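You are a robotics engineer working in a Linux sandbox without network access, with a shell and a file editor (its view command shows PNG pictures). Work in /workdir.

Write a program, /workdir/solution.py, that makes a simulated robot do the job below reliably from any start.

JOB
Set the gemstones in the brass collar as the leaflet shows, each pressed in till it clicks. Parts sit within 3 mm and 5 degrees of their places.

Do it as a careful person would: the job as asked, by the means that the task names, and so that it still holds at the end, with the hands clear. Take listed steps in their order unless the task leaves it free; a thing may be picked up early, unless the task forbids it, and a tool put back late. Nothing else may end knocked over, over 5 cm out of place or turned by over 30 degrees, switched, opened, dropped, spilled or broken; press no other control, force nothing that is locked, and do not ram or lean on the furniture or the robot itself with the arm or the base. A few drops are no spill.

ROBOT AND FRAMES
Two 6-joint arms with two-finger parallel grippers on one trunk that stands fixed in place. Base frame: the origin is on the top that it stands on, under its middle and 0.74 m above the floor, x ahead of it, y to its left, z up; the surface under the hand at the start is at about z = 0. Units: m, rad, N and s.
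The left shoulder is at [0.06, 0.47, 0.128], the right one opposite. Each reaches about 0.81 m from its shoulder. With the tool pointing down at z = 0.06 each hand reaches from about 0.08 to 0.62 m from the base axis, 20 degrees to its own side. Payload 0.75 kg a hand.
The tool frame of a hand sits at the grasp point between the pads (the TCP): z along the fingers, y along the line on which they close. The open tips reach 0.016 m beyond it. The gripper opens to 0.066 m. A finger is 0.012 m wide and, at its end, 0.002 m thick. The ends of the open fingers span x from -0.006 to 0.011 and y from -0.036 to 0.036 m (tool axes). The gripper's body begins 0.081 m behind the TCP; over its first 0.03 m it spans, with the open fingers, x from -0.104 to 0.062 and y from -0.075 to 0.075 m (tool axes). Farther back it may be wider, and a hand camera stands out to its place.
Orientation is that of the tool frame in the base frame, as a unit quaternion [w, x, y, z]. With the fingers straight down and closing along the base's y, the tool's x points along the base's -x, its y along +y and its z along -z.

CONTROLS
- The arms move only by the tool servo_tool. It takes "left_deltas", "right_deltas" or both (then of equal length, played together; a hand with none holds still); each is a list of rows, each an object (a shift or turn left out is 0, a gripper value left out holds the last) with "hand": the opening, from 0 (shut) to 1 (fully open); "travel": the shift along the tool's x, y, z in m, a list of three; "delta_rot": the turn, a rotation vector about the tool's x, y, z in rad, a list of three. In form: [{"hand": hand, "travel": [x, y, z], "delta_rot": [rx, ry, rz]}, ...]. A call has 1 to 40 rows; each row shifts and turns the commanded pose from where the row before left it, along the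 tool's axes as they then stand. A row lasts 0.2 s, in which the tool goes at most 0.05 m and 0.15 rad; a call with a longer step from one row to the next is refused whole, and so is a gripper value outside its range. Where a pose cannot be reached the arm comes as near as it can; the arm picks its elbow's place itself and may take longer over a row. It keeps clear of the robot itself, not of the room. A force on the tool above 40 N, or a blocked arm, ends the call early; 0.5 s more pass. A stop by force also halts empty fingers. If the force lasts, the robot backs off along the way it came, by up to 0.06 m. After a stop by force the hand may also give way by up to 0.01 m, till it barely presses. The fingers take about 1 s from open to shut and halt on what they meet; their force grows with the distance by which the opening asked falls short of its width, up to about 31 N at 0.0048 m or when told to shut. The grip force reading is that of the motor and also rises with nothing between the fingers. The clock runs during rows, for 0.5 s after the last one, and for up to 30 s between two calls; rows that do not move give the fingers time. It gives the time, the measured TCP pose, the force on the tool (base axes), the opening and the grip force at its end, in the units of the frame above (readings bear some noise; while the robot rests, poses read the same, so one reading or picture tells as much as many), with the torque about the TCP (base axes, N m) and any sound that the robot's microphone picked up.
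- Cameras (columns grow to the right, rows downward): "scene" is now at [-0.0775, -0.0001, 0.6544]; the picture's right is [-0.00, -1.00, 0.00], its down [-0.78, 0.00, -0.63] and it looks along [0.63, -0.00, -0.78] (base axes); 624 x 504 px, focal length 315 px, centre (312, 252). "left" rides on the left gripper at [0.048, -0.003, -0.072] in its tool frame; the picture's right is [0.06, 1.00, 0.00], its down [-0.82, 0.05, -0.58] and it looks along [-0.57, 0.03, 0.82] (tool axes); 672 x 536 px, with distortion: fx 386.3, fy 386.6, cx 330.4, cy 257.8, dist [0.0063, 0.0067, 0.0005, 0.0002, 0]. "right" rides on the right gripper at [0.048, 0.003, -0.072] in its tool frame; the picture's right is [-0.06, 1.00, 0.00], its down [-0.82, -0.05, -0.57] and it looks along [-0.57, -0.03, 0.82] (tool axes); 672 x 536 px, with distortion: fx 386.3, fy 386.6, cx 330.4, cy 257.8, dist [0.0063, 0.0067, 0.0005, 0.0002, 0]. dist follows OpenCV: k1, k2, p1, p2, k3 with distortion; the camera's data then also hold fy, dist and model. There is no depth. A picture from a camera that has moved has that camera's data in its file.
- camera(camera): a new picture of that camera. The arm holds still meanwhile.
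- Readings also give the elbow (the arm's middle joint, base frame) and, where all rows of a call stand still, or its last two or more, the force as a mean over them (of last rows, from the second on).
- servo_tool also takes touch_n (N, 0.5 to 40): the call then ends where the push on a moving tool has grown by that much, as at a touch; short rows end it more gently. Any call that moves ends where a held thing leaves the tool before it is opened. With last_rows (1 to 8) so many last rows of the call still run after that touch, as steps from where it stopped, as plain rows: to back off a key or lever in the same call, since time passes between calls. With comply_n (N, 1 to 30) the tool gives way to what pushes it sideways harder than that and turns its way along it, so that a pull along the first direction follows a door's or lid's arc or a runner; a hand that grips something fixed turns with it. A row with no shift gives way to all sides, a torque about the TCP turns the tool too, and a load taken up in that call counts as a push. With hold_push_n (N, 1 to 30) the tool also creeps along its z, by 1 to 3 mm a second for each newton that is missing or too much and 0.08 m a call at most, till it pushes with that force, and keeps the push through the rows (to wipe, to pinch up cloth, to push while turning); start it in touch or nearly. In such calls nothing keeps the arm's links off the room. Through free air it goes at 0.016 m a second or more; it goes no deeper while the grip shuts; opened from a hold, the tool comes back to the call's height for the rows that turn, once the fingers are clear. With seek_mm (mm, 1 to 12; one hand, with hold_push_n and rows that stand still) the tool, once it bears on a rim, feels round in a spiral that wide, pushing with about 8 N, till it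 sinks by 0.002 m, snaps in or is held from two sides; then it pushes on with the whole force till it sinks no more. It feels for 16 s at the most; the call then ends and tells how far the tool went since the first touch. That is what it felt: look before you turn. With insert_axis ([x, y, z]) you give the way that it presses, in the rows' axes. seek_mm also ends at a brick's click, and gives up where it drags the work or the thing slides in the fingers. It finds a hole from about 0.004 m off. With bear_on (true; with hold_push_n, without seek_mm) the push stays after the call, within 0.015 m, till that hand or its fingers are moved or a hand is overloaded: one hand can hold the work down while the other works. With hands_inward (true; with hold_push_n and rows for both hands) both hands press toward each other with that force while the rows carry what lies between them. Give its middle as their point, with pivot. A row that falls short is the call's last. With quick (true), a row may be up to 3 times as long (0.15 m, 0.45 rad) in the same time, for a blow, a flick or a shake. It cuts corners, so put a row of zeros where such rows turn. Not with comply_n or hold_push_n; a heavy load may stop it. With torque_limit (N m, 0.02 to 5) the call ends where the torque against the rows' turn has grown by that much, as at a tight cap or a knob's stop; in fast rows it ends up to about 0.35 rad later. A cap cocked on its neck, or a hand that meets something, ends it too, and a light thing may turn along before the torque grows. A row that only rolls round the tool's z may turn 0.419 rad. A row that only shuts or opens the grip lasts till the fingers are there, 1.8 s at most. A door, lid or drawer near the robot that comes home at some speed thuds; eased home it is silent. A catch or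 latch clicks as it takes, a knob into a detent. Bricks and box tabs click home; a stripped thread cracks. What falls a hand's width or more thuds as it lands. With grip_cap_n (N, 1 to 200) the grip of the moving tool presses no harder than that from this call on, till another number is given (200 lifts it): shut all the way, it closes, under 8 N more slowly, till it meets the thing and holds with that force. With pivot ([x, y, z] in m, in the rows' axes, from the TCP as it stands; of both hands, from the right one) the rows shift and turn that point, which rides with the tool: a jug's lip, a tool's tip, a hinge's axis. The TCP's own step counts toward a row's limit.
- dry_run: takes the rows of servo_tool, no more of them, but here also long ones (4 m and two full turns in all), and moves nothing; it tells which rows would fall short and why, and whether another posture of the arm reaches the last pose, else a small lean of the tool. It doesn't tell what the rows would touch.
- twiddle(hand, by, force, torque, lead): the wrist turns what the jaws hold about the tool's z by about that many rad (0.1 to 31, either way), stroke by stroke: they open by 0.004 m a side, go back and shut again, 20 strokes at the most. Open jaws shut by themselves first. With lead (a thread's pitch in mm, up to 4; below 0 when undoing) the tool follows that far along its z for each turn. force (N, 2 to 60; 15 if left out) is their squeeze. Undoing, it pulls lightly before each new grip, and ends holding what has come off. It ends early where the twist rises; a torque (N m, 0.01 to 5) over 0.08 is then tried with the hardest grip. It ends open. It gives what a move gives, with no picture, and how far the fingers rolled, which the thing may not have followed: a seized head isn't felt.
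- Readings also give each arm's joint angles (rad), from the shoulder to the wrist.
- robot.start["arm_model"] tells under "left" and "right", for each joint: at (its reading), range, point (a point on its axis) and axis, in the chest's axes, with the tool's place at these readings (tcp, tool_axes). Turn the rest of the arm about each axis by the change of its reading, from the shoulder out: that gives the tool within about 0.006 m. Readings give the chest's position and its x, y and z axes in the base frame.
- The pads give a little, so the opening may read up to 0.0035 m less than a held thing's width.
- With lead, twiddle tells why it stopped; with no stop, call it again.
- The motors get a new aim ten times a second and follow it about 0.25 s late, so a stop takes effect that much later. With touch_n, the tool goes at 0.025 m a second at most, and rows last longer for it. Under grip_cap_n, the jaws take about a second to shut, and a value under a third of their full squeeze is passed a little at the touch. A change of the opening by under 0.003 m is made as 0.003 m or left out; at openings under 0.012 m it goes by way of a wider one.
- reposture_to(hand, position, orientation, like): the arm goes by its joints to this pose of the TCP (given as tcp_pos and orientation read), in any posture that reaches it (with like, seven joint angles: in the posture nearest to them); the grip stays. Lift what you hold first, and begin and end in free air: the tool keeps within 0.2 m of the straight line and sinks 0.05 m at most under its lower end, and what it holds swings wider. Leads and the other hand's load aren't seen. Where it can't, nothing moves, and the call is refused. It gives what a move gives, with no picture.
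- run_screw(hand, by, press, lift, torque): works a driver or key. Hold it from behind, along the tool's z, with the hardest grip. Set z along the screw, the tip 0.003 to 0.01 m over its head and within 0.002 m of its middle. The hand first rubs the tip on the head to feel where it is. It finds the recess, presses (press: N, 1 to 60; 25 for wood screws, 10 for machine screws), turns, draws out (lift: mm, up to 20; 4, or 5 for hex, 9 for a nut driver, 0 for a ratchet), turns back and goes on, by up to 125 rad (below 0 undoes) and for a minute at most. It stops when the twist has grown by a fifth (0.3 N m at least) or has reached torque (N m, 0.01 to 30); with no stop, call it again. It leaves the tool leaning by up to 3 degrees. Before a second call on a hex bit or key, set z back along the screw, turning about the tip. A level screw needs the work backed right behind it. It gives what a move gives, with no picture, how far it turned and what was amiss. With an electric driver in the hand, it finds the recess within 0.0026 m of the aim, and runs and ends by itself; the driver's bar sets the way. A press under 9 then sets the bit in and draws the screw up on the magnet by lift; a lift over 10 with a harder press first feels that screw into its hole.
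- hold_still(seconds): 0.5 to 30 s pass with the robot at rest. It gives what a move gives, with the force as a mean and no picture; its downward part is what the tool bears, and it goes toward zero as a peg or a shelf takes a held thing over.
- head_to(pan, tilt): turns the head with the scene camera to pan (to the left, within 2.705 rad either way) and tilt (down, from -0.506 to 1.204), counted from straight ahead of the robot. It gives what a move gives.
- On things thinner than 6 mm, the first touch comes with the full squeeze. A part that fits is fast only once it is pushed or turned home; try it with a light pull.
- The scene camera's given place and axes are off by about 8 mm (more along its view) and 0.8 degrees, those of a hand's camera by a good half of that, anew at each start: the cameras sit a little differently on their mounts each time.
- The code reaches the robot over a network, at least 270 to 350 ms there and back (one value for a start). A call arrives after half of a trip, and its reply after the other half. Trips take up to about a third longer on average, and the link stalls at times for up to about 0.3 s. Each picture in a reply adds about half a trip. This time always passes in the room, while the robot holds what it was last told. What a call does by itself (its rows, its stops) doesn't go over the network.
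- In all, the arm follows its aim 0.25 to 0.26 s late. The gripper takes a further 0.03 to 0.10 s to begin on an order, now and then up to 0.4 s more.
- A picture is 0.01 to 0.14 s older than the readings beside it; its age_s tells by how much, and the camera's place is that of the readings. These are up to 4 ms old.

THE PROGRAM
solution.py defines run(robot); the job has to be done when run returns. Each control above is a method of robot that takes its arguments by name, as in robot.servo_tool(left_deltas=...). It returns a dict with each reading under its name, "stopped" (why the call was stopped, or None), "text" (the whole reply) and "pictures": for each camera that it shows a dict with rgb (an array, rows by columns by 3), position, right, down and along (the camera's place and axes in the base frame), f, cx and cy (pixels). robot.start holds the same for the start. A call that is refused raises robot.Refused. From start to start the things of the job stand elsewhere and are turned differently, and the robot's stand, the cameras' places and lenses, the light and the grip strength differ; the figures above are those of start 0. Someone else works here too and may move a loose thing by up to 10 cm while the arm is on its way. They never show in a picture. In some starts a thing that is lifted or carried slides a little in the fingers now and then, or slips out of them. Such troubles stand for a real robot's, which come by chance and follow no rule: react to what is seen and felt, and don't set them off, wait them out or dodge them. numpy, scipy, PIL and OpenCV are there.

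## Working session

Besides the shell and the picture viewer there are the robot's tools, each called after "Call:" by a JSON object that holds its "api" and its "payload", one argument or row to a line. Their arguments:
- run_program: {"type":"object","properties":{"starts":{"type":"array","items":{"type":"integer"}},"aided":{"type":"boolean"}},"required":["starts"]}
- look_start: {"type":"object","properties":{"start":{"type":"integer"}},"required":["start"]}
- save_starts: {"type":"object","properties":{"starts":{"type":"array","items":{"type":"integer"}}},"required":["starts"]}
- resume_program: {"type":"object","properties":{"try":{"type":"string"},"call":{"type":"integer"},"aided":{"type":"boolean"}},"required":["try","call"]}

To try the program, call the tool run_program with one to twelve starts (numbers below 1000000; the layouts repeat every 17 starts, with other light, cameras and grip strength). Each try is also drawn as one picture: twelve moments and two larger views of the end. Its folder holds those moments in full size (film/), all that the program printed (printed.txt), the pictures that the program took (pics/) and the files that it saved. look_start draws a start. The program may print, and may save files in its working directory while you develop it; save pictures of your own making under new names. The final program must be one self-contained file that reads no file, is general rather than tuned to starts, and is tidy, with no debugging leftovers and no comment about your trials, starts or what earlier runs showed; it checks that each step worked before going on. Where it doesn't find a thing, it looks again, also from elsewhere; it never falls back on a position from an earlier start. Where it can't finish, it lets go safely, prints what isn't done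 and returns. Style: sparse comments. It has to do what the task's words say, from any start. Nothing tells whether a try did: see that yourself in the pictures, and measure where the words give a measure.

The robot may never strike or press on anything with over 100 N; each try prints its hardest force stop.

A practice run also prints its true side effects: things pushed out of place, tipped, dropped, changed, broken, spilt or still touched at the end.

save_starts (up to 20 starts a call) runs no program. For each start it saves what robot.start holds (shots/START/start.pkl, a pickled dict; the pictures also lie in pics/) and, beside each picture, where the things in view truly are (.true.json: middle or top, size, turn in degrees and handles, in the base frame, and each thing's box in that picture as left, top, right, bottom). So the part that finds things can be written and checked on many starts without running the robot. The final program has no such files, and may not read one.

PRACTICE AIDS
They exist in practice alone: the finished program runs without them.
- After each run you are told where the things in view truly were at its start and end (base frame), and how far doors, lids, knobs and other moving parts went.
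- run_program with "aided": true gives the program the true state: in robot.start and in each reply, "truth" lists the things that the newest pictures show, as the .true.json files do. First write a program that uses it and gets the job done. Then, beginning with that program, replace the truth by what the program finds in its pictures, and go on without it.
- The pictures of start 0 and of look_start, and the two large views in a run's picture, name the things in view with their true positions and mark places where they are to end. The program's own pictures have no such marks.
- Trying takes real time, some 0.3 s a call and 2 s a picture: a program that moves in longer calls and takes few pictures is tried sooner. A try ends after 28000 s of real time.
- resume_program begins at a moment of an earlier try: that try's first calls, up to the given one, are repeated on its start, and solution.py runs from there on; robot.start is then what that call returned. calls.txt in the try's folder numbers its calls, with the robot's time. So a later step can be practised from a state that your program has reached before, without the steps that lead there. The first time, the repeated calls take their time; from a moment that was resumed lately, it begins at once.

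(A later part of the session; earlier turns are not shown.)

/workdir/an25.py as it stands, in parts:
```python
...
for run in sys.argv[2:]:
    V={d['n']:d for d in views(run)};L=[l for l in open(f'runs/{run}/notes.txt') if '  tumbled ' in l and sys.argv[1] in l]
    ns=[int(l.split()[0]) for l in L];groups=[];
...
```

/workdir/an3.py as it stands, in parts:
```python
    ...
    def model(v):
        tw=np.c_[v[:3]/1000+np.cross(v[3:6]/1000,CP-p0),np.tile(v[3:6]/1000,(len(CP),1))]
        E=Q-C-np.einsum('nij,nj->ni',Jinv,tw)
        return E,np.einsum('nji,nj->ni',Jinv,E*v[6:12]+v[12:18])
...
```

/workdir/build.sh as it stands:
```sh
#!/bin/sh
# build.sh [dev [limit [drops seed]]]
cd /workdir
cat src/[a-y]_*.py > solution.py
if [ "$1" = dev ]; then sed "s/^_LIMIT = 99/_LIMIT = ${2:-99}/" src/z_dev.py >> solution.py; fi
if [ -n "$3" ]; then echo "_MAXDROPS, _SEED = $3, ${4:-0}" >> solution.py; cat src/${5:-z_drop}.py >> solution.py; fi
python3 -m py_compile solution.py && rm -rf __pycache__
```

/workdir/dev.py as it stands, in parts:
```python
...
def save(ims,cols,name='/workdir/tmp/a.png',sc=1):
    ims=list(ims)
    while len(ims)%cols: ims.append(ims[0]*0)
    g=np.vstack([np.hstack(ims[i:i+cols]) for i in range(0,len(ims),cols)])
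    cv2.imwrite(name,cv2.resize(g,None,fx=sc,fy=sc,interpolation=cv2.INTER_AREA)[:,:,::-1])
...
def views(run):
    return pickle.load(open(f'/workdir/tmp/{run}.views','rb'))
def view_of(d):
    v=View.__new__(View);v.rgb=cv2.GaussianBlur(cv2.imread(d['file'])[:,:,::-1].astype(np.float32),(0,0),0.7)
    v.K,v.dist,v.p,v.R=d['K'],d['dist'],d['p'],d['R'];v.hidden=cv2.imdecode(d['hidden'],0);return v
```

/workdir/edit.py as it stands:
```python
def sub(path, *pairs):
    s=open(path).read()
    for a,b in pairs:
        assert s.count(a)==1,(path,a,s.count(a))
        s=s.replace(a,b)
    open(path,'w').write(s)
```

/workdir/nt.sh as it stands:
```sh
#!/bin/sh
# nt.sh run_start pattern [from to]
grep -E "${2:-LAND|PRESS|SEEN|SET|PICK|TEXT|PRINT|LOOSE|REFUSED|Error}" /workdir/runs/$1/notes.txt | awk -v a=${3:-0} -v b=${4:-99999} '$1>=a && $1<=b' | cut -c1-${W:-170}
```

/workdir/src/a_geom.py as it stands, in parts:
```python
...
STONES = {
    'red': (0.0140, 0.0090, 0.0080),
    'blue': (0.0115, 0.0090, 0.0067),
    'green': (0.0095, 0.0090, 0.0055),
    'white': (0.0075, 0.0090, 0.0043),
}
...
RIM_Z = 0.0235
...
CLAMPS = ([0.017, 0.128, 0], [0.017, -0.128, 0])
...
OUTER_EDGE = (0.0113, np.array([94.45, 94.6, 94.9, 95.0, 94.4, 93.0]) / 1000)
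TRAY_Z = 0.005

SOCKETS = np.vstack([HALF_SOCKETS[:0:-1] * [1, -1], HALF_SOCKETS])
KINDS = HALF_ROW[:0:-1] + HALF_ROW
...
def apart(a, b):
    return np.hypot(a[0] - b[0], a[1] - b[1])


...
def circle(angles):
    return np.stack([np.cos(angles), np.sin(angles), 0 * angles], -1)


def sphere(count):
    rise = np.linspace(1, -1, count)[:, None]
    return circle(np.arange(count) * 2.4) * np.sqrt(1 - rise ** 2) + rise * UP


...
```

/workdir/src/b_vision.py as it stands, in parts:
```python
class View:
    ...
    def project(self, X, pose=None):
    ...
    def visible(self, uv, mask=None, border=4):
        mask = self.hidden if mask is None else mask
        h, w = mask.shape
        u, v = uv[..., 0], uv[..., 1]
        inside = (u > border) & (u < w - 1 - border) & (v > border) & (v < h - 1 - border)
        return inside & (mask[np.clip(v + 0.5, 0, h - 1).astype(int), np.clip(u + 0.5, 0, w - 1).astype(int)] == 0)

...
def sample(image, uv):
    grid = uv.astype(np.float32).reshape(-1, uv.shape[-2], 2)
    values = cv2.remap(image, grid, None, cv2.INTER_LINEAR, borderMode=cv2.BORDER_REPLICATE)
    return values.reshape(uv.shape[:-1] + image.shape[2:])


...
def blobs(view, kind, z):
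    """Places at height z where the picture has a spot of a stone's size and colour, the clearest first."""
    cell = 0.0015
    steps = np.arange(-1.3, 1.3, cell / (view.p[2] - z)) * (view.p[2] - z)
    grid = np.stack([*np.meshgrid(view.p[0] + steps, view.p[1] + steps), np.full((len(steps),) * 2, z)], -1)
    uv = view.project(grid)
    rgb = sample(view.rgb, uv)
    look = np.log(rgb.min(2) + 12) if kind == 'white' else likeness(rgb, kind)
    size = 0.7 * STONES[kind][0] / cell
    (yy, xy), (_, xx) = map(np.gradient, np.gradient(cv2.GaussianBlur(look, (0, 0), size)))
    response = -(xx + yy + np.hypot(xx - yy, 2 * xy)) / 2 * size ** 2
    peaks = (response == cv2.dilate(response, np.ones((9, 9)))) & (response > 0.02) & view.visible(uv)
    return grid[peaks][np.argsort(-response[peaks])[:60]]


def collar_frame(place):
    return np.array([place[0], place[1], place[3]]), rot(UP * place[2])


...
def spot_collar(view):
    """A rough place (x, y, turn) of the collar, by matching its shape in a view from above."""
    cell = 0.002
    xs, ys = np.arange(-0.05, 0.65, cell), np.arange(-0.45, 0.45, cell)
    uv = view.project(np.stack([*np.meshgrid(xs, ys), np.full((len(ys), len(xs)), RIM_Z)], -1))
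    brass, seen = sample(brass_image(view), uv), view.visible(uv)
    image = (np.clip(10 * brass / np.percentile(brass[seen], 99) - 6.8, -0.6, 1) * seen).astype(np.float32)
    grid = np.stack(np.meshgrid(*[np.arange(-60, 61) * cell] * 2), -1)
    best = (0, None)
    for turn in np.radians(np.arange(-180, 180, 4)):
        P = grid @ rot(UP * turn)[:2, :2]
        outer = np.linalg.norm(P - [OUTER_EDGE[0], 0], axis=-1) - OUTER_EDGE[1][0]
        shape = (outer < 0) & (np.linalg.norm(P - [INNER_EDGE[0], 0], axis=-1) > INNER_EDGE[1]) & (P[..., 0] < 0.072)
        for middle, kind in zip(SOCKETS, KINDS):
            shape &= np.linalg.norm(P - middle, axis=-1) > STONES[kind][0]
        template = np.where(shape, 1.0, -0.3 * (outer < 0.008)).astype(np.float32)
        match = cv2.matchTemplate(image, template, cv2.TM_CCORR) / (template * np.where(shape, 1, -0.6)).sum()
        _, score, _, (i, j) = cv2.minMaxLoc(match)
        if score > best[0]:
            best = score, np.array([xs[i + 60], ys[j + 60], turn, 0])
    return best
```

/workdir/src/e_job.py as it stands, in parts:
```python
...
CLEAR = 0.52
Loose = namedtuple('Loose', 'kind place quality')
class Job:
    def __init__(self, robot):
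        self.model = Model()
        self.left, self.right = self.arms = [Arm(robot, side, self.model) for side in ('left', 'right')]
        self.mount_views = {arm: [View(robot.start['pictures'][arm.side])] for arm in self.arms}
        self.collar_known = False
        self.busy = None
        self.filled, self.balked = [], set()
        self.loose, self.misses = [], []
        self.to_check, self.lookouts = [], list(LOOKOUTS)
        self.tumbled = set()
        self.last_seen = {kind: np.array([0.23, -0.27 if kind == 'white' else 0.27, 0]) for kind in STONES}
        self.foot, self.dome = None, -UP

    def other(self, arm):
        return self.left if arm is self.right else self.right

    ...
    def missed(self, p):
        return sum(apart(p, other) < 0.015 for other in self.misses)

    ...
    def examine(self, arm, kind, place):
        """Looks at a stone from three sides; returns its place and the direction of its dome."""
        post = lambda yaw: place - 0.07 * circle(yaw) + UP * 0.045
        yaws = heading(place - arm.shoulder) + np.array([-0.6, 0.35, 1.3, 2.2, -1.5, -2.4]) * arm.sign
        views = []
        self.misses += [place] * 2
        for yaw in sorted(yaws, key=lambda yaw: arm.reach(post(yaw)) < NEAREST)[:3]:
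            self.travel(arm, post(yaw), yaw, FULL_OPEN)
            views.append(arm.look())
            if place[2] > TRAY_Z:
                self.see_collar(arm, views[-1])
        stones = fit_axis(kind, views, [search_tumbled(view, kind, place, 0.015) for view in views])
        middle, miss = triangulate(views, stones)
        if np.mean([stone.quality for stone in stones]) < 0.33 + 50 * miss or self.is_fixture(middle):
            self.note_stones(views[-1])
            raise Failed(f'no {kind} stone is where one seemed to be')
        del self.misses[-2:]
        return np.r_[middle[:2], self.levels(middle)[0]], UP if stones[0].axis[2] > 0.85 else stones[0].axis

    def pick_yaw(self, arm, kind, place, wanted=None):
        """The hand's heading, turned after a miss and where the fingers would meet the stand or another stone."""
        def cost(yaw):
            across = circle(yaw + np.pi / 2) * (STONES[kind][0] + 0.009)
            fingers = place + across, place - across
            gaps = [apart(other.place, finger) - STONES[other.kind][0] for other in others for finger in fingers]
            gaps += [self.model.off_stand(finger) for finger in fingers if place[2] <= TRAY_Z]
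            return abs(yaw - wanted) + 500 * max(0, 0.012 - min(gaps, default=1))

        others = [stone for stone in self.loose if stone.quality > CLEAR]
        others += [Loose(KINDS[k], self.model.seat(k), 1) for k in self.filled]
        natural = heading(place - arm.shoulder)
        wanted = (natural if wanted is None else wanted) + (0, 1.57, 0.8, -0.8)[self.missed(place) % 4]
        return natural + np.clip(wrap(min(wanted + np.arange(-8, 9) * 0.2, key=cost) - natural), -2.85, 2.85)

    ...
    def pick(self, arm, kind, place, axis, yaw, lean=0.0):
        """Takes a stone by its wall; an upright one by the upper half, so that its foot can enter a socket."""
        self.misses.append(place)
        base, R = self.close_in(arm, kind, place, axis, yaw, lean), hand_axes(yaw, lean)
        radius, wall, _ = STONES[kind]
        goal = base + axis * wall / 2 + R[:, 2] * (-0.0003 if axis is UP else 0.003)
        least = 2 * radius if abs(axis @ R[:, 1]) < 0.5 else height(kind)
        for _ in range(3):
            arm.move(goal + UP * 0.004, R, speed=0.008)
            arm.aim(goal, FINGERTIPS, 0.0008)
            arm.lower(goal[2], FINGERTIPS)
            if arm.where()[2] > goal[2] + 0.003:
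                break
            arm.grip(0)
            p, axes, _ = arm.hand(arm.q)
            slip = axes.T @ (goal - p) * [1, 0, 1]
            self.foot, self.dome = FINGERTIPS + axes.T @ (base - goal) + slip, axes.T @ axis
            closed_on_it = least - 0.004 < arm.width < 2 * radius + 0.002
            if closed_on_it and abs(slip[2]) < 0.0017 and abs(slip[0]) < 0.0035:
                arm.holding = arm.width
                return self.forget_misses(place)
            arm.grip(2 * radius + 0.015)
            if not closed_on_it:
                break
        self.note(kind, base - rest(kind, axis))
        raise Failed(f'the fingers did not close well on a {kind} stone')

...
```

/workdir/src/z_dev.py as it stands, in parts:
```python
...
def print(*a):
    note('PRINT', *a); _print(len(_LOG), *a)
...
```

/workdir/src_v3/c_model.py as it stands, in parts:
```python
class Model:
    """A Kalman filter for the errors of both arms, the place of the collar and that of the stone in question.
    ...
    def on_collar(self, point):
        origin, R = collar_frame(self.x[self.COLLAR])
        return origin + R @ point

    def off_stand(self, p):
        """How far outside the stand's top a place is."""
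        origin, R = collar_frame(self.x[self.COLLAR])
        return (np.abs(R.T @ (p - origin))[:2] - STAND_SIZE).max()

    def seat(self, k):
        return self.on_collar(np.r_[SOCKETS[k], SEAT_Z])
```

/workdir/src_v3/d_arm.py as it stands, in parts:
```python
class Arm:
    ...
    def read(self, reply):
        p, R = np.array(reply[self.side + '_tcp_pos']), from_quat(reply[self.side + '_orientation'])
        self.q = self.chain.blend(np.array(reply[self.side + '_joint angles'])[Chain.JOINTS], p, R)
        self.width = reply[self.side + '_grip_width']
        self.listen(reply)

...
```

```bash
cd /workdir; for r in 023_start14 023_start0 023_start29 023_start23; do echo $r; python3 - $r <<'EOF'
import sys,re
L=open(f'/workdir/runs/{sys.argv[1]}/notes.txt').read().split('\n')
for i,l in enumerate(L):
    if 'did not close' in l:
        j=max(k for k in range(i) if 'EXAMINED' in L[k])
        seg=L[j:i]
        e=re.search(r'\] (\[.*?\]) tilt ([\d.]+) az ([-\d.]+) truth (.*)',L[j])
        lows=[re.search(r'dz ([-\d.]+)',x).group(1) for x in seg if '  lower' in x]
        ws=[re.search(r' w ([\d.]+)',x).group(1) for x in seg if ' tip ' in x]
        lev=[x.split('LEVEL')[1] for x in seg if 'LEVEL' in x]
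        cams=[x.split()[0] for x in seg if '  search ' in x]
        print(l.split()[0],l.split()[-2],e.group(1),'tilt %.0f'%float(e.group(2)),e.group(4),'lev',lev,'low',lows,'minw',min(map(float,ws)),cams)
EOF
done
```

```text
023_start14
368 green [263.22, 134.0, 5.0] tilt 95 ([0.263, 0.132, 0.01], 90) lev [' 10.26 True 10.27'] low ['12.02'] minw 34.1 ['359', '361']
431 green [263.47, 133.5, 5.0] tilt 95 ([0.263, 0.132, 0.01], 90) lev [' 10.63 True 10.28'] low ['2.24', '2.39', '2.54'] minw 18.9 ['381', '383']
467 green [264.9, 133.6, 5.0] tilt 94 ([0.265, 0.132, 0.009], 90) lev [' 9.22 True 10.07'] low ['2.79', '3.02'] minw 19.0 ['444', '446']
556 green [264.54, 133.61, 5.0] tilt 95 ([0.265, 0.132, 0.009], 90) lev [' 11.4 True 10.25'] low ['11.83'] minw 34.1 ['549', '551']
617 green [264.65, 133.66, 5.0] tilt 93 ([0.265, 0.132, 0.009], 90) lev [' 9.2 True 9.9'] low ['2.83', '2.56', '3.08'] minw 18.9 ['569', '571']
657 green [264.92, 133.3, 5.0] tilt 92 ([0.265, 0.132, 0.009], 90) lev [' 9.68 True 9.85'] low ['2.93', '3.17'] minw 18.6 ['630', '632']
744 green [265.36, 133.47, 5.0] tilt 92 ([0.265, 0.132, 0.01], 90) lev [' 9.63 True 9.85'] low ['3.19'] minw 34.1 ['736', '738']
773 green [265.26, 132.99, 5.0] tilt 90 ([0.265, 0.132, 0.01], 90) lev [' 8.99 True 9.52'] low ['3.75'] minw 33.9 ['757', '759']
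792 green [265.6, 132.73, 5.0] tilt 93 ([0.265, 0.132, 0.01], 90) lev [' 11.0 True 9.96'] low ['3.94'] minw 33.5 ['786', '788']
952 green [265.74, 134.44, 5.0] tilt 90 ([0.265, 0.132, 0.01], 90) lev [' 10.07 True 9.55'] low ['2.95', '2.95', '1.65'] minw 18.6 ['930', '932']
1028 green [266.02, 133.93, 5.0] tilt 90 ([0.265, 0.132, 0.01], 90) lev [' 10.61 True 9.56'] low ['3.12'] minw 33.5 ['1021', '1023']
1105 green [266.18, 133.67, 5.0] tilt 91 ([0.265, 0.132, 0.01], 90) lev [' 9.07 True 9.66'] low ['14.18'] minw 33.5 ['1097', '1099']
023_start0
582 green [233.61, 342.33, 5.0] tilt 0 ([0.237, 0.342, 0.012], 0) lev [' 4.68 True 4.99'] low ['3.66'] minw 33.5 ['575', '577']
603 green [233.9, 342.44, 5.0] tilt 0 ([0.237, 0.342, 0.012], 0) lev [' 5.51 True 5.02'] low ['3.86'] minw 33.8 ['596', '598']
624 green [233.82, 342.6, 5.0] tilt 0 ([0.237, 0.342, 0.012], 0) lev [' 5.33 True 5.01'] low ['3.62'] minw 33.8 ['617', '619']
938 white [320.45, -239.35, 5.0] tilt 91 ([0.315, -0.241, 0.008], 90) lev [' 7.2 True 7.57'] low ['9.17'] minw 30.0 ['930', '932']
958 white [320.59, -238.54, 5.0] tilt 91 ([0.315, -0.241, 0.008], 90) lev [' 10.43 True 12.51'] low ['4.5'] minw 30.0 ['951', '953']
978 white [320.81, -238.11, 5.0] tilt 91 ([0.315, -0.241, 0.008], 90) lev [' 9.0 True 7.74'] low ['9.34'] minw 29.5 ['971', '973']
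1040 white [245.06, -396.37, 5.0] tilt 90 ([0.24, -0.398, 0.013], 90) lev [' 12.83 True 12.51'] low ['3.37'] minw 29.7 ['1033', '1035']
1061 white [244.9, -396.45, 5.0] tilt 90 ([0.24, -0.398, 0.013], 90) lev [' 13.59 True 12.54'] low ['3.23'] minw 30.0 ['1054', '1056']
1082 white [244.59, -396.4, 5.0] tilt 90 ([0.24, -0.398, 0.013], 90) lev [' 12.46 True 12.5'] low ['3.06'] minw 30.0 ['1075', '1077']
1154 white [318.13, -237.22, 5.0] tilt 91 ([0.313, -0.239, 0.008], 90) lev [' 7.6 True 7.58'] low ['9.22'] minw 30.0 ['1147', '1149']
1227 white [245.33, -396.1, 5.0] tilt 88 ([0.24, -0.398, 0.013], 90) lev [' 13.21 True 12.52'] low ['0.43'] minw 18.5 ['1220', '1222']
1328 white [315.93, -232.69, 5.0] tilt 91 ([0.311, -0.234, 0.007], 90) lev [' 7.77 True 7.59'] low ['2.11'] minw 20.5 ['1320', '1322']
1360 white [260.01, -405.72, 5.0] tilt 90 ([0.255, -0.407, 0.013], 89) lev [' 11.92 True 12.55'] low ['4.08'] minw 30.0 ['1351', '1353']
1381 white [260.65, -405.44, 5.0] tilt 84 ([0.255, -0.407, 0.013], 90) lev [' 11.28 True 12.42'] low ['0.08'] minw 18.5 ['1374', '1376']
1402 white [265.88, -406.4, 5.0] tilt 89 ([0.259, -0.408, 0.013], 90) lev [' 13.06 True 12.52'] low ['0.43'] minw 18.5 ['1395', '1397']
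023_start29
408 green [320.51, 143.72, 5.0] tilt 0 ([0.314, 0.142, 0.009], 10) lev [' -0.49 True -0.01'] low ['9.44'] minw 33.9 ['402', '404']
429 green [320.75, 143.06, 5.0] tilt 0 ([0.314, 0.142, 0.009], 10) lev [' 1.07 True 0.03'] low ['9.59'] minw 34.0 ['421', '423']
1038 white [319.4, -108.39, 5.0] tilt 0 ([0.311, -0.11, 0.007], 0) lev [' 1.45 True 0.04'] low ['3.98'] minw 29.8 ['1022', '1024']
1067 white [319.4, -108.33, 5.0] tilt 0 ([0.311, -0.11, 0.007], 0) lev [' 1.34 True 0.04'] low ['3.37'] minw 29.7 ['1051', '1053']
1096 white [319.4, -108.45, 5.0] tilt 0 ([0.311, -0.11, 0.007], 0) lev [' 1.06 True 0.03'] low ['3.24'] minw 29.7 ['1080', '1082']
1271 white [319.19, -109.1, 5.0] tilt 0 ([0.311, -0.11, 0.007], 0) lev [' 1.53 True 0.05'] low ['13.3'] minw 30.0 ['1264', '1266']
1458 white [319.42, -108.76, 5.0] tilt 0 ([0.311, -0.11, 0.007], 0) lev [' 1.08 True 0.04'] low ['3.19'] minw 29.7 ['1442', '1444']
1618 white [319.34, -108.8, 5.0] tilt 0 ([0.311, -0.11, 0.007], 0) lev [' 1.56 True 0.06'] low ['3.94'] minw 29.5 ['1602', '1604']
023_start23
168 blue [244.14, -10.8, 21.93] tilt 93 ([0.24, -0.014, 0.034], 90) lev [' 32.5 True 33.8'] low ['0.15', '0.24'] minw 0.0 ['154', '156']
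```

```bash
cd /workdir && cat show.py; python3 show.py 023_start14 4 0.5 359 361 381 383 && cp tmp/a.png tmp/b1.png; python3 show.py 023_start0 4 0.5 575 577 930 932 1033 1035 1222 1376 && cp tmp/a.png tmp/b2.png; python3 show.py 023_start29 4 0.5 402 404 1022 1024 && cp tmp/a.png tmp/b3.png; python3 -c "
import cv2,numpy as np
cv2.imwrite('tmp/a.png',np.vstack([cv2.imread(f'tmp/b{i}.png') for i in (1,2,3)]))"
```

```text
# show.py run cols scale n1 n2 ... | a-b   (call numbers of the notes); scale<0: crop about the fingers
from dev import *
run=glob.glob(f'runs/{sys.argv[1]}*')[0];st,LOG,PLAY,F=load(run);ims=[];sc=float(sys.argv[3])
for a in sys.argv[4:]:
    lo,hi=(map(int,a.split('-')) if '-' in a else (int(a),int(a)))
    for n in F:
        if lo<=n<=hi:
            im=cv2.imread(F[n])[:,:,::-1]
            if im.shape[:2]!=(536,672): im=cv2.copyMakeBorder(im,0,536-im.shape[0],0,672-im.shape[1],0)
            if sc<0: im=im[30:330,180:490]
            im=cv2.resize(im,None,fx=abs(sc),fy=abs(sc),interpolation=cv2.INTER_CUBIC if abs(sc)>1 else cv2.INTER_AREA)
            cv2.putText(im,f'{n} '+F[n].split('_')[-1][0],(5,im.shape[0]-8),0,0.7,(255,255,0),2);ims.append(im)
save(ims,int(sys.argv[2]))
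```

View /workdir/tmp/a.png

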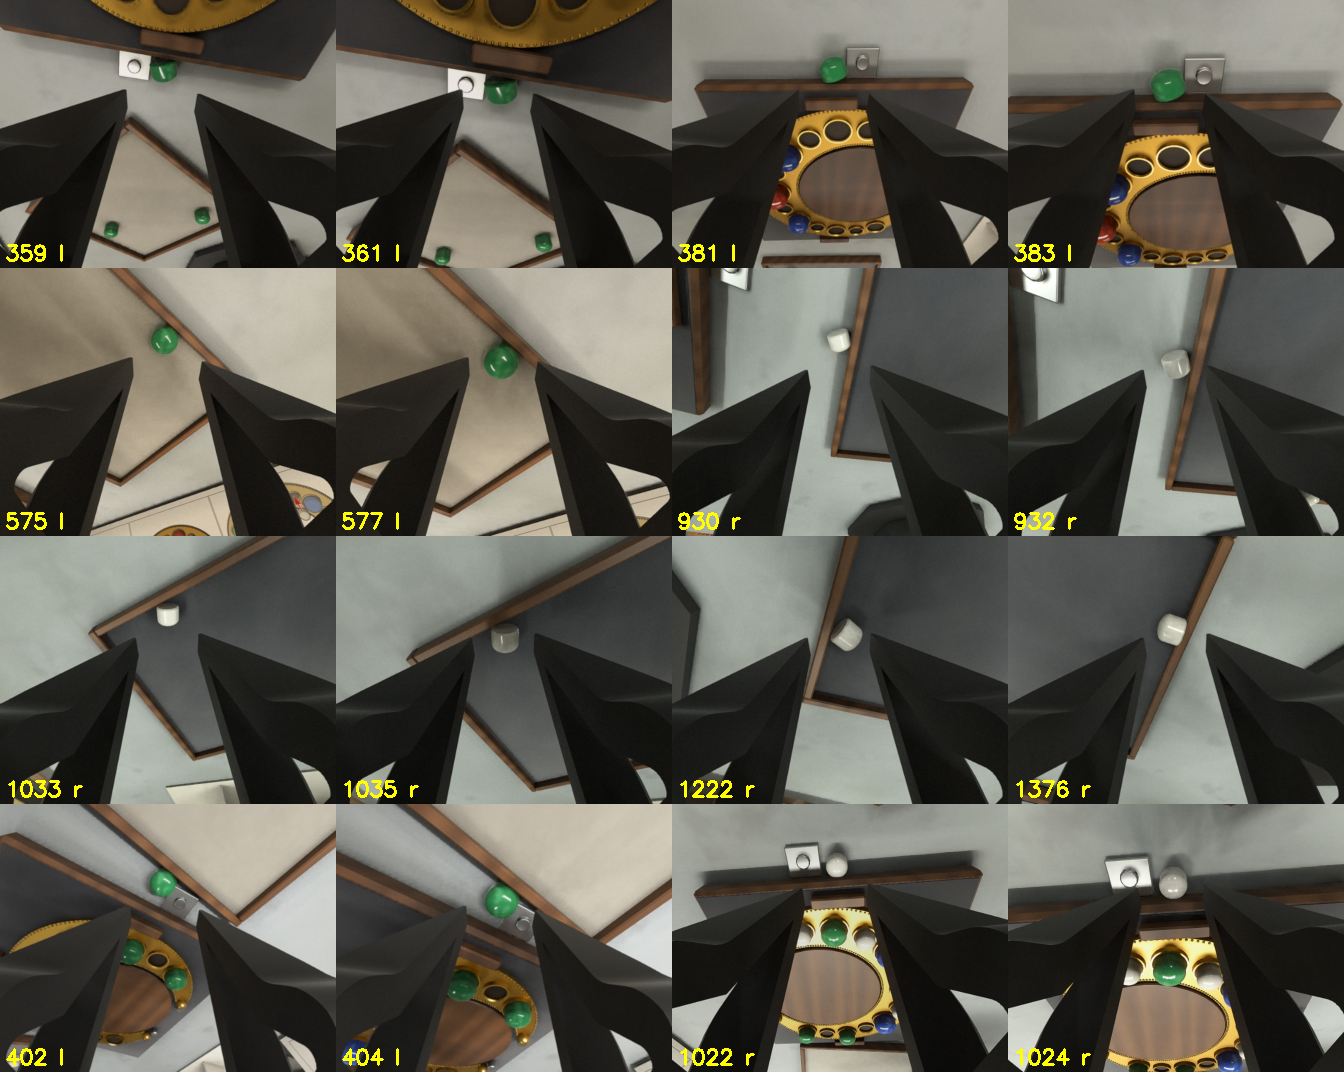

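```bash
cd /workdir && W=170 ./nt.sh 023_start0 'PRINT|TEXT|TRIANG|FORCED|TRUTH|PICK ' 1425 1700 | head -30;  W=170 ./nt.sh 023_start14 'FORCED|TRUTH' 1490 1760 | head; python3 replay.py 023_start0 023_start14 023_start29 2>&1 | tail -3; python3 show.py 023_start0 4 0.5 1447-1452 1459 1461 1625-1633
```

```text
1430 TRIANG [95.23, -136.63, 10.0] miss 0.18 quality [0.49, 0.37, 0.57] truth ([0.09, -0.137, 0.008], 90)
1430 PICK right white [95.23, -136.63, 5.0]
1446 FORCED at [287.14, -76.94, 61.39]
1446 PRINT forced drop
1449 TRUTH white gemstone [0.055, -0.006, 0.008] tilt 90
1461 TRIANG [317.97, -221.59, 6.75] miss 6.41 quality [0.05, 0.11, 0.1] truth []
1461 PRINT no white stone is where one seemed to be
1471 TRIANG [259.96, -401.81, 5.95] miss 5.06 quality [0.15, 0.19, 0.23] truth ([0.261, -0.406, 0.013], 90)
1471 PRINT no white stone is where one seemed to be
1481 TRIANG [266.52, -404.39, 14.02] miss 0.38 quality [0.87, 0.78, 0.75] truth ([0.261, -0.406, 0.013], 90)
1481 PICK right white [266.52, -404.39, 5.0]
1509 TRIANG [345.56, -73.05, 29.28] miss 0.09 quality [0.62, 0.78, 0.77] truth ([0.342, -0.075, 0.029], 0)
1509 PICK right white [345.56, -73.05, 21.96]
1537 TRIANG [328.76, -19.67, 29.19] miss 0.12 quality [0.73, 0.71, 0.77] truth ([0.326, -0.021, 0.029], 0)
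1537 PICK left white [328.76, -19.67, 21.92]
1564    TEXT None ['heard: snap']
1627 TRIANG [220.08, -57.0, 27.52] miss 7.83 quality [0.06, 0.05, 0.19] truth []
1627 PRINT no white stone is where one seemed to be
1632    TEXT None ["left hand out of reach, approached as far as the arm can: row 13 (row 13: the arm would meet the robot's body; short by 0.004 m and 0.052 rad)"]
1633 PRINT the arm was stopped on its way
1644 TRIANG [305.55, -140.3, 23.02] miss 0.71 quality [0.23, 0.27, 0.28] truth []
1644 PRINT no white stone is where one seemed to be
1655 TRIANG [302.07, 74.51, 34.49] miss 4.69 quality [0.08, 0.17, 0.27] truth []
1655 PRINT no white stone is where one seemed to be
1666 TRIANG [343.79, -114.84, 27.39] miss 0.28 quality [0.63, 0.72, 0.73] truth ([0.339, -0.117, 0.028], 0)
1666 PRINT no white stone is where one seemed to be
1677 TRIANG [326.12, 71.1, 31.81] miss 8.39 quality [0.29, 0.15, 0.26] truth []
1677 PRINT no white stone is where one seemed to be
1686 TRIANG [461.03, 105.41, 16.27] miss 4.17 quality [0.08, 0.12, 0.12] truth []
1686 PRINT no white stone is where one seemed to be
1497 FORCED at [223.18, -111.1, 60.73]
1500 TRUTH white gemstone [0.225, -0.257, 0.013] tilt 90
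1564 FORCED at [279.88, -42.95, 61.52]
1567 TRUTH white gemstone [-0.215, -0.548, -0.732] tilt 90
Still running in the background as job /tmp/bash_jobs.1000/857a9ff4fdda (pid 6075).
```

View /workdir/tmp/a.png

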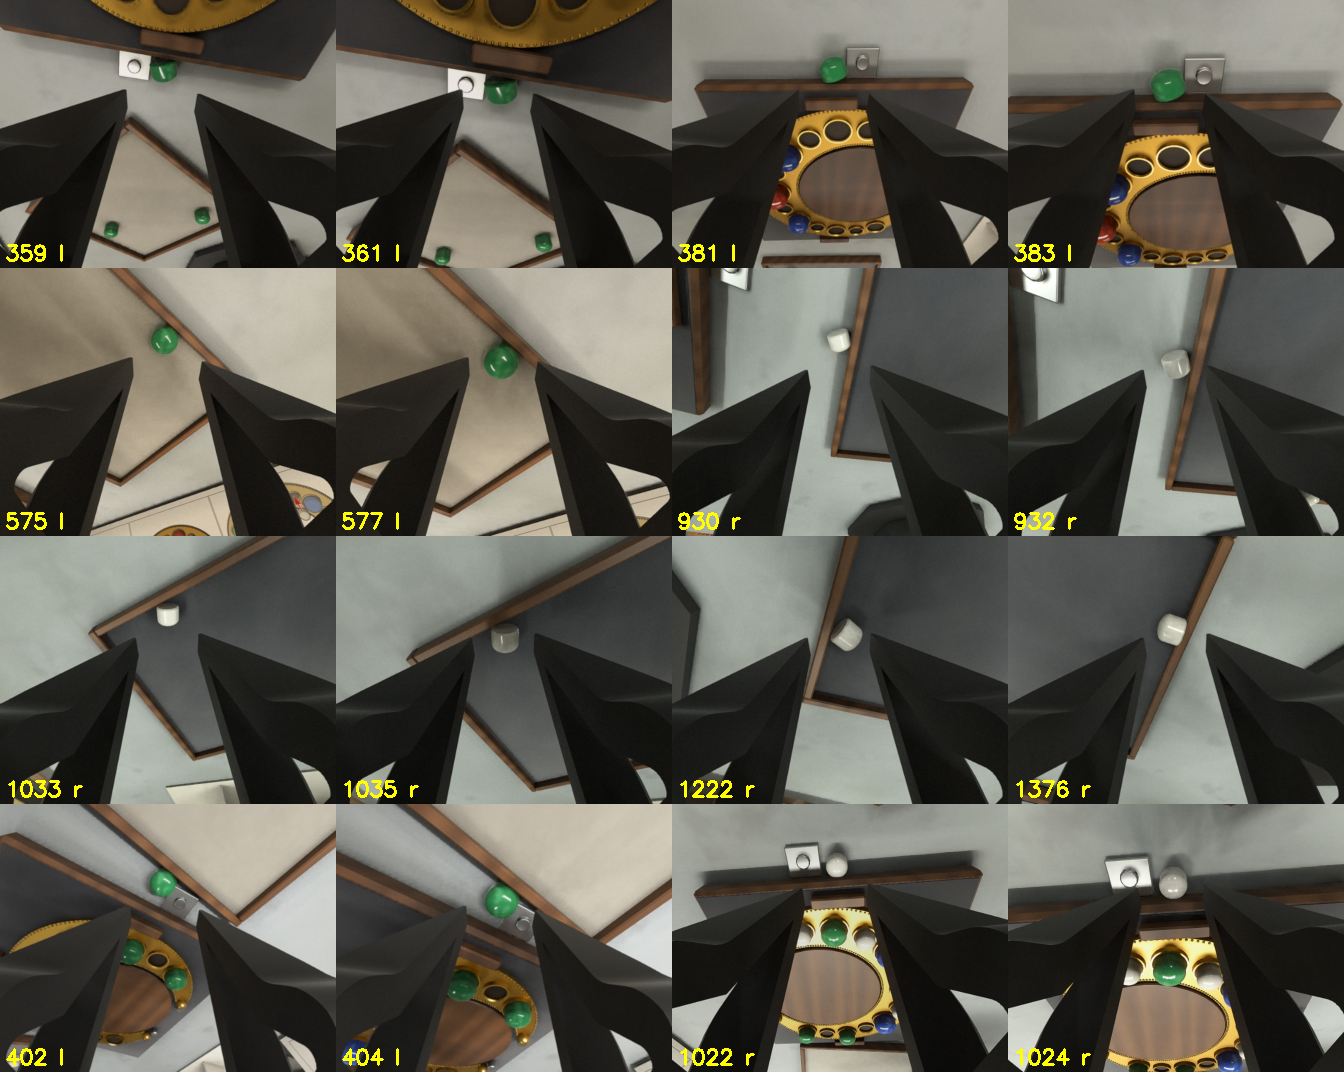

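```bash
cd /workdir && cat > an27.py <<'EOF'
from dev import *
def wood(rgb):
    r,g,b=np.moveaxis(np.log(rgb+8),-1,0)
    return r-b, r-g
ims=[]
for run,n,p in (('023_start14',368,(263.2,134)),('023_start0',582,(233.6,342.3)),('023_start0',938,(320.4,-239.3)),('023_start0',1040,(245,-396.4)),('023_start0',1381,(260.6,-405.4)),('023_start29',408,(320.5,143.7)),('023_start29',1038,(319.4,-108.4))):
    L=open(f'runs/{run}/notes.txt').read().split('\n')
    e=max(int(l.split()[0]) for l in L if 'EXAMINED' in l and int(l.split()[0])<n)
    ds=[d for d in views(run) if d['n']<=e][-3:]
    s=np.arange(-0.03,0.0301,0.002)
    grid=np.stack([*np.meshgrid(p[0]/1000+s,p[1]/1000+s),np.full((len(s),)*2,0.013)],-1)
    row=[];votes=0;seen=0
    for d in ds:
        v=view_of(d);uv=v.project(grid);rgb=sample(v.rgb,uv)
        rel=np.log(rgb+8)-np.log(np.median(v.rgb[:200].reshape(-1,3),0)+8)*0
        a,b=wood(rgb);m=(b>0.2)&(a>0.35)&(b<0.6)
        votes=votes+m*v.visible(uv);seen=seen+v.visible(uv)
        row.append(rgb)
        print(run,n,'r-g pct',np.percentile(b,[10,50,80,90,97]).round(2),'r-b',np.percentile(a,[10,50,80,90,97]).round(2))
    row.append(np.repeat((votes*85.)[...,None],3,2))
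    ims+= [cv2.resize(np.clip(r,0,255).astype(np.uint8),None,fx=5,fy=5,interpolation=cv2.INTER_NEAREST) for r in row]
save(ims,8)
EOF
python3 an27.py | awk 'NR%3==1'
```

```text
023_start14 368 r-g pct [-0.3   0.03  0.27  0.3   0.33] r-b [0.04 0.12 0.59 0.65 0.73]
023_start0 582 r-g pct [-0.19  0.07  0.08  0.22  0.29] r-b [0.1  0.22 0.23 0.46 0.62]
023_start0 938 r-g pct [-0.05 -0.04  0.01  0.17  0.31] r-b [-0.    0.02  0.1   0.37  0.72]
023_start0 1040 r-g pct [-0.04 -0.02 -0.    0.16  0.19] r-b [-0.01  0.01  0.09  0.33  0.4 ]
023_start0 1381 r-g pct [-0.04 -0.03 -0.01  0.14  0.19] r-b [-0.02  0.01  0.06  0.31  0.41]
023_start29 408 r-g pct [-0.03  0.1   0.27  0.28  0.31] r-b [0.01 0.22 0.53 0.57 0.62]
023_start29 1038 r-g pct [-0.02  0.02  0.24  0.27  0.31] r-b [0.03 0.09 0.48 0.55 0.64]
```

View /workdir/tmp/a.png

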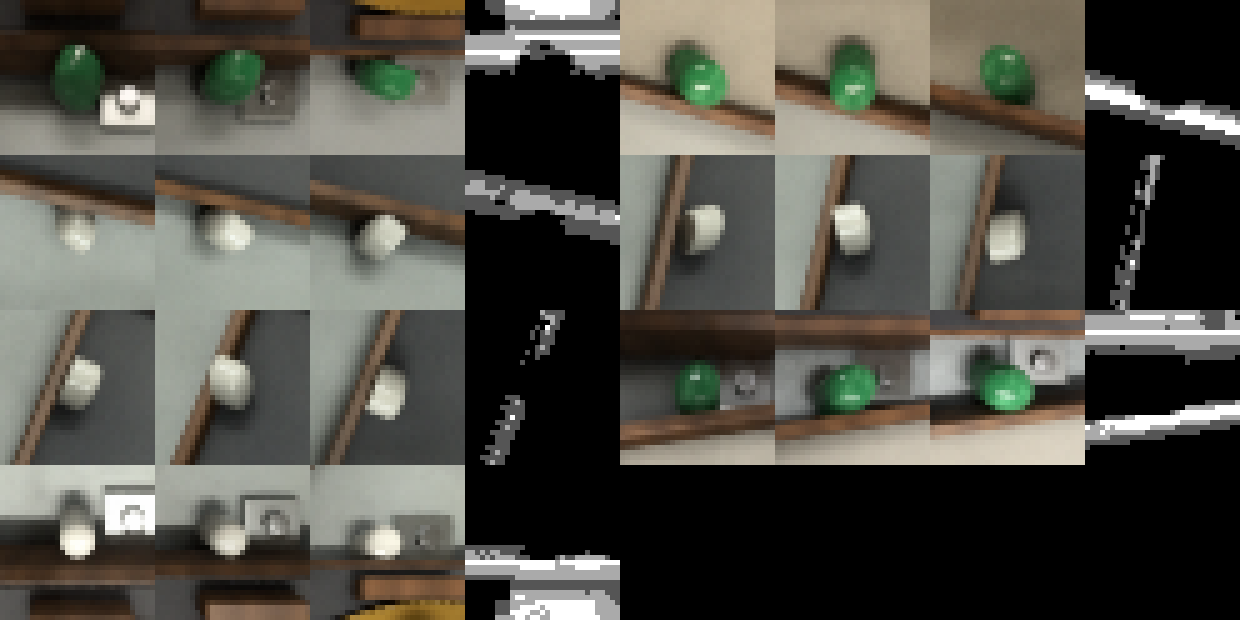

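```bash
cd /workdir && python3 - <<'EOF'
from edit import sub
sub('src/a_geom.py',
("""def sphere(count):""","""def plane(xs, ys, z):
    return np.stack(np.broadcast_arrays(*np.meshgrid(xs, ys), z), -1)


def sphere(count):"""),
("TRAY_Z = 0.005\n","TRAY_Z = 0.005\nTRAY_RIM_Z = 0.013\n"))
sub('src/b_vision.py',
("""    grid = np.stack([*np.meshgrid(view.p[0] + steps, view.p[1] + steps), np.full((len(steps),) * 2, z)], -1)
""","""    grid = plane(view.p[0] + steps, view.p[1] + steps, z)
"""),
("""    uv = view.project(np.stack([*np.meshgrid(xs, ys), np.full((len(ys), len(xs)), RIM_Z)], -1))
""","""    uv = view.project(plane(xs, ys, RIM_Z))
"""),
("""def collar_frame(place):""","""def wooden_rims(views, place):
    \"\"\"Points about a place at which most of the views show the wooden rim of a tray or of the stand.\"\"\"
    steps = np.linspace(-0.03, 0.03, 31)
    grid = plane(place[0] + steps, place[1] + steps, TRAY_RIM_Z)
    rgb = np.log([sample(view.rgb, view.project(grid)) + 8 for view in views])
    warmth = rgb[..., 0] - rgb[..., 1]
    warmth = np.median(warmth - np.percentile(warmth, 35, axis=(1, 2), keepdims=True), 0)
    return list(grid[(warmth > 0.11) & (warmth < 0.45)])


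def collar_frame(place):"""))
sub('src/e_job.py',
("""        self.loose, self.misses = [], []
""","""        self.loose, self.misses, self.rims = [], [], []
"""),
("""        del self.misses[-2:]
""","""        del self.misses[-2:]
        self.rims = wooden_rims(views, middle)
"""),
("""        \"\"\"The hand's heading, turned after a miss and where the fingers would meet the stand or another stone.\"\"\"
        def cost(yaw):
            across = circle(yaw + np.pi / 2) * (STONES[kind][0] + 0.009)
            fingers = place + across, place - across
            gaps = [apart(other.place, finger) - STONES[other.kind][0] for other in others for finger in fingers]
            gaps += [self.model.off_stand(finger) for finger in fingers if place[2] <= TRAY_Z]
            return abs(yaw - wanted) + 500 * max(0, 0.012 - min(gaps, default=1))

        others = [stone for stone in self.loose if stone.quality > CLEAR]
        others += [Loose(KINDS[k], self.model.seat(k), 1) for k in self.filled]
""","""        \"\"\"The hand's heading, turned after a miss and where a finger would come down on something.\"\"\"
        def lack(finger):
            gaps = [apart(finger, p) - radius for p, radius in obstacles]
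            return 0.012 - min(0.012, *gaps, self.model.off_stand(finger) if low else 1)

        def cost(yaw):
            across = circle(yaw + np.pi / 2)
            fingers = [place + side * across * (STONES[kind][0] + gap) for side in (1, -1) for gap in (0.004, 0.009)]
            return abs(yaw - wanted) + 250 * sum(map(lack, fingers))

        low = place[2] <= TRAY_Z
        obstacles = [(stone.place, STONES[stone.kind][0]) for stone in self.loose if stone.quality > CLEAR]
        obstacles += [(self.model.seat(k), STONES[KINDS[k]][0]) for k in self.filled]
        if low:
            obstacles += [(self.model.on_collar(p), 0) for p in CLAMPS] + [(p, -0.005) for p in self.rims]
"""),
("""        self.misses.append(place)
        base, R""","""        slack = 0.001 * min(self.missed(place), 2)
        self.misses.append(place)
        base, R"""),
("goal[2] + 0.003:","goal[2] + 0.003 + slack:"),
("abs(slip[2]) < 0.0017 and","abs(slip[2]) < 0.0017 + 1.5 * slack and"),
)
EOF
cat > an28.py <<'EOF'
from dev import *
ims=[]
for run,n,p,kind in (('023_start14',368,(263.2,134),'green'),('023_start0',582,(233.6,342.3),'green'),('023_start0',938,(320.4,-239.3),'white'),('023_start0',1040,(245,-396.4),'white'),('023_start0',1381,(260.6,-405.4),'white'),('023_start29',408,(320.5,143.7),'green'),('023_start29',1038,(319.4,-108.4),'white')):
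    L=open(f'runs/{run}/notes.txt').read().split('\n')
    e=max(int(l.split()[0]) for l in L if 'EXAMINED' in l and int(l.split()[0])<n)
    az=float([l for l in L if 'EXAMINED' in l and int(l.split()[0])==e][0].split(' az ')[1].split()[0])
    ds=[d for d in views(run) if d['n']<=e][-3:];vs=[view_of(d) for d in ds];place=np.r_[p,5]/1000
    j=Job.__new__(Job);j.model=Model();j.model.x[30:34]=ds[-1]['collar'];j.filled=[];j.loose=[];j.rims=wooden_rims(vs,place)
    class A: shoulder=np.array([.06,.47*np.sign(p[1]),0])
    s=np.arange(-75,76)*0.0004
    im=np.clip(sample(vs[1].rgb,vs[1].project(plane(place[0]+s,place[1]+s,0.013))),0,255).astype(np.uint8)
    px=lambda q:tuple(((q[:2]-place[:2])/0.0004+75).round().astype(int).tolist())
    for q in j.rims: cv2.circle(im,px(q),0,(255,255,0),-1)
    for m,col in enumerate([(255,0,0),(0,0,255),(255,0,255),(0,255,255)]):
        j.misses=[place]*m;y=j.pick_yaw(A,kind,place,np.radians(az) if az else None)
        for sg in (1,-1):
            c=place+sg*circle(y+np.pi/2)*(STONES[kind][0]+0.0085+m*0.0004);cv2.line(im,px(c+circle(y)*0.005),px(c-circle(y)*0.005),col,1)
    ims.append(im)
save(ims,7,sc=1.3)
EOF
python3 an28.py
```

```text
(no output)
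```

View /workdir/tmp/a.png

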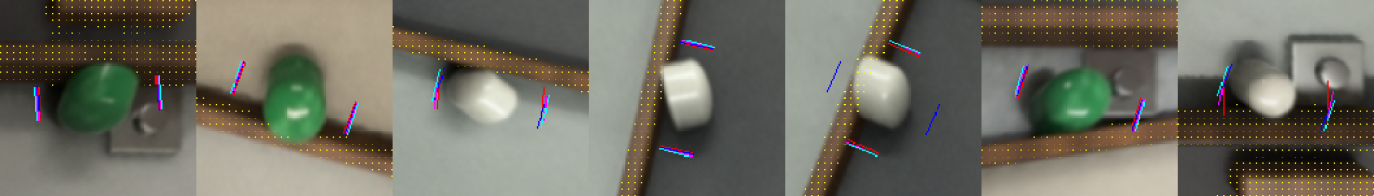

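```bash
cd /workdir && ./build.sh dev 99 13 5
```

```text
(no output)
```

Call:
{"api": "run_program", "payload": {
  "starts": [29,0,14],
  "aided": true
}}

```text
start 29: the program ran to its end; ended at 2216 s after 1070 calls; force stops 0; side effects: none; picture: runs/024_start29/film.png
truly, at the start (base frame, m): red gemstone middle [0.3, 0.251, 0.014], turned -99.0 degrees; white gemstone middle [0.15, -0.227, 0.012], turned -72.0 degrees; white gemstone middle [0.173, -0.299, 0.012], turned -72.0 degrees; blue gemstone middle [0.35, 0.188, 0.013], turned -99.0 degrees; blue gemstone middle [0.251, 0.311, 0.013], turned -99.0 degrees; white gemstone middle [0.205, -0.221, 0.012], turned -72.0 degrees; white gemstone middle [0.228, -0.292, 0.012], turned -72.0 degrees; green gemstone middle [0.366, 0.293, 0.012], turned -99.0 degrees; green gemstone middle [0.235, 0.205, 0.012], turned -99.0 degrees; white gemstone middle [0.261, -0.215, 0.012], turned -72.0 degrees; white gemstone middle [0.284, -0.286, 0.012], turned -72.0 degrees; green gemstone middle [0.292, 0.195, 0.012], turned -99.0 degrees; green gemstone middle [0.309, 0.305, 0.012], turned -99.0 degrees; brass collar middle [0.313, 0.01, 0.024], turned -90.0 degrees; large stone tray middle [0.3, 0.251, 0.006], turned -99.0 degrees; small stone tray middle [0.219, -0.264, 0.006], turned -72.0 degrees
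truly, at the end (base frame, m): red gemstone middle [0.253, 0.011, 0.03], turned -146.0 degrees; white gemstone middle [0.15, -0.227, 0.012], turned -72.0 degrees; white gemstone middle [0.173, -0.299, 0.012], turned -72.0 degrees; blue gemstone middle [0.271, -0.04, 0.029], turned -49.0 degrees; blue gemstone middle [0.272, 0.061, 0.029], turned -43.0 degrees; white gemstone middle [0.205, -0.221, 0.012], turned -72.0 degrees; white gemstone middle [0.228, -0.292, 0.012], turned -72.0 degrees; green gemstone middle [0.334, 0.046, 0.029], turned 118.0 degrees; green gemstone middle [0.314, -0.066, 0.028], turned -36.0 degrees; white gemstone middle [0.261, -0.215, 0.012], turned -72.0 degrees; white gemstone middle [0.284, -0.286, 0.012], turned -72.0 degrees; green gemstone middle [0.363, 0.078, 0.028], turned -112.0 degrees; green gemstone middle [0.315, 0.086, 0.028], turned 121.0 degrees; small stone tray middle [0.219, -0.264, 0.006], turned -72.0 degrees; large stone tray middle [0.309, 0.244, 0.009], turned -106.0 degrees; brass collar middle [0.313, 0.01, 0.024], turned -90.0 degrees
90 forced drop
239 forced drop
292 a place is out of reach
352 forced drop
378 the fingers did not close well on a green stone
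480 forced drop
614 forced drop
668 no green stone is where one seemed to be
687 the fingers did not close well on a green stone
713 forced drop
764 a place is out of reach
781 a place is out of reach
798 a place is out of reach
868 a place is out of reach
938 a place is out of reach
1008 a place is out of reach
1068 no loose green stone was found
1068 not done: 1 green, 6 white still to be set
calls 1070 set 6

start 0: the program ran to its end; ended at 2667 s after 1227 calls; force stops 0; side effects: none; picture: runs/024_start0/film.png
truly, at the start (base frame, m): red gemstone middle [0.241, 0.261, 0.014], turned -76.0 degrees; white gemstone middle [0.249, -0.304, 0.012], turned -78.0 degrees; white gemstone middle [0.265, -0.377, 0.012], turned -78.0 degrees; blue gemstone middle [0.311, 0.222, 0.013], turned -76.0 degrees; blue gemstone middle [0.172, 0.297, 0.013], turned -76.0 degrees; white gemstone middle [0.305, -0.303, 0.012], turned -78.0 degrees; white gemstone middle [0.321, -0.376, 0.012], turned -78.0 degrees; green gemstone middle [0.284, 0.326, 0.012], turned -76.0 degrees; green gemstone middle [0.198, 0.194, 0.012], turned -76.0 degrees; white gemstone middle [0.361, -0.302, 0.012], turned -78.0 degrees; white gemstone middle [0.377, -0.375, 0.012], turned -78.0 degrees; green gemstone middle [0.255, 0.207, 0.012], turned -76.0 degrees; green gemstone middle [0.227, 0.315, 0.012], turned -76.0 degrees; brass collar middle [0.313, -0.04, 0.024], turned -90.0 degrees; large stone tray middle [0.241, 0.261, 0.006], turned -76.0 degrees; leaflet middle [0.535, 0.206, 0.133], turned -90.0 degrees
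truly, at the end (base frame, m): red gemstone middle [0.253, -0.038, 0.03], turned -115.0 degrees; white gemstone middle [0.258, -0.067, 0.028], turned -10.0 degrees; white gemstone middle [0.259, -0.01, 0.028], turned -32.0 degrees; blue gemstone middle [0.273, 0.012, 0.029], turned -171.0 degrees; blue gemstone middle [0.271, -0.089, 0.029], turned -23.0 degrees; white gemstone middle [0.339, -0.116, 0.028], turned 30.0 degrees; white gemstone middle [0.294, 0.029, 0.028], turned 35.0 degrees; green gemstone middle [0.314, -0.115, 0.028], turned 0.0 degrees; green gemstone middle [0.365, 0.028, 0.028], turned 136.0 degrees; white gemstone middle [0.291, -0.106, 0.028], turned 41.0 degrees; white gemstone middle [0.342, 0.036, 0.028], turned -158.0 degrees; green gemstone middle [0.317, 0.037, 0.028], turned 115.0 degrees; green gemstone middle [0.362, -0.109, 0.028], turned 63.0 degrees; large stone tray middle [0.24, 0.263, 0.006], turned -76.0 degrees; small stone tray middle [0.315, -0.347, 0.006], turned -78.0 degrees; brass collar middle [0.314, -0.039, 0.024], turned -91.0 degrees
87 forced drop
158 forced drop
331 forced drop
399 forced drop
559 forced drop
580 a green stone is no longer where it was seen
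678 forced drop
750 forced drop
949 forced drop
1018 forced drop
1156 forced drop
calls 1227 set 13

start 14: the program ran to its end; ended at 2430 s after 1156 calls; force stops 0; side effects: none; picture: runs/024_start14/film.png
truly, at the start (base frame, m): red gemstone middle [0.264, 0.316, 0.014], turned -128.0 degrees; white gemstone middle [0.184, -0.228, 0.012], turned -91.0 degrees; white gemstone middle [0.182, -0.303, 0.012], turned -91.0 degrees; blue gemstone middle [0.277, 0.237, 0.013], turned -128.0 degrees; blue gemstone middle [0.251, 0.392, 0.013], turned -128.0 degrees; white gemstone middle [0.239, -0.241, 0.012], turned -91.0 degrees; white gemstone middle [0.237, -0.316, 0.012], turned -91.0 degrees; green gemstone middle [0.342, 0.321, 0.012], turned -128.0 degrees; green gemstone middle [0.185, 0.308, 0.012], turned -128.0 degrees; green gemstone middle [0.23, 0.271, 0.012], turned -128.0 degrees; green gemstone middle [0.298, 0.359, 0.012], turned -128.0 degrees; brass collar middle [0.263, 0.01, 0.024], turned -90.0 degrees; leaflet middle [0.56, 0.299, 0.133], turned -89.0 degrees; large stone tray middle [0.264, 0.316, 0.006], turned -128.0 degrees; leaflet middle [0.561, -0.215, 0.133], turned 90.0 degrees; small stone tray middle [0.238, -0.286, 0.006], turned -91.0 degrees
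truly, at the end (base frame, m): red gemstone middle [0.203, 0.009, 0.03], turned -180.0 degrees; white gemstone middle [0.242, 0.077, 0.028], turned -160.0 degrees; blue gemstone middle [0.222, 0.06, 0.029], turned 110.0 degrees; blue gemstone middle [0.222, -0.042, 0.029], turned -119.0 degrees; green gemstone middle [0.265, -0.066, 0.028], turned -62.0 degrees; green gemstone middle [0.265, 0.085, 0.028], turned 38.0 degrees; white gemstone middle [0.29, 0.086, 0.028], turned -176.0 degrees; green gemstone middle [0.313, 0.078, 0.028], turned 45.0 degrees; green gemstone middle [0.313, -0.059, 0.028], turned -20.0 degrees; large stone tray middle [0.264, 0.316, 0.006], turned -128.0 degrees; small stone tray middle [0.238, -0.286, 0.006], turned -91.0 degrees; leaflet middle [0.56, 0.299, 0.133], turned -89.0 degrees; brass collar middle [0.264, 0.009, 0.024], turned -90.0 degrees; leaflet middle [0.561, -0.215, 0.133], turned 90.0 degrees
84 forced drop
199 forced drop
260 forced drop
412 forced drop
494 forced drop
599 forced drop
669 forced drop
846 forced drop
915 forced drop
1080 forced drop
calls 1156 set 13
```

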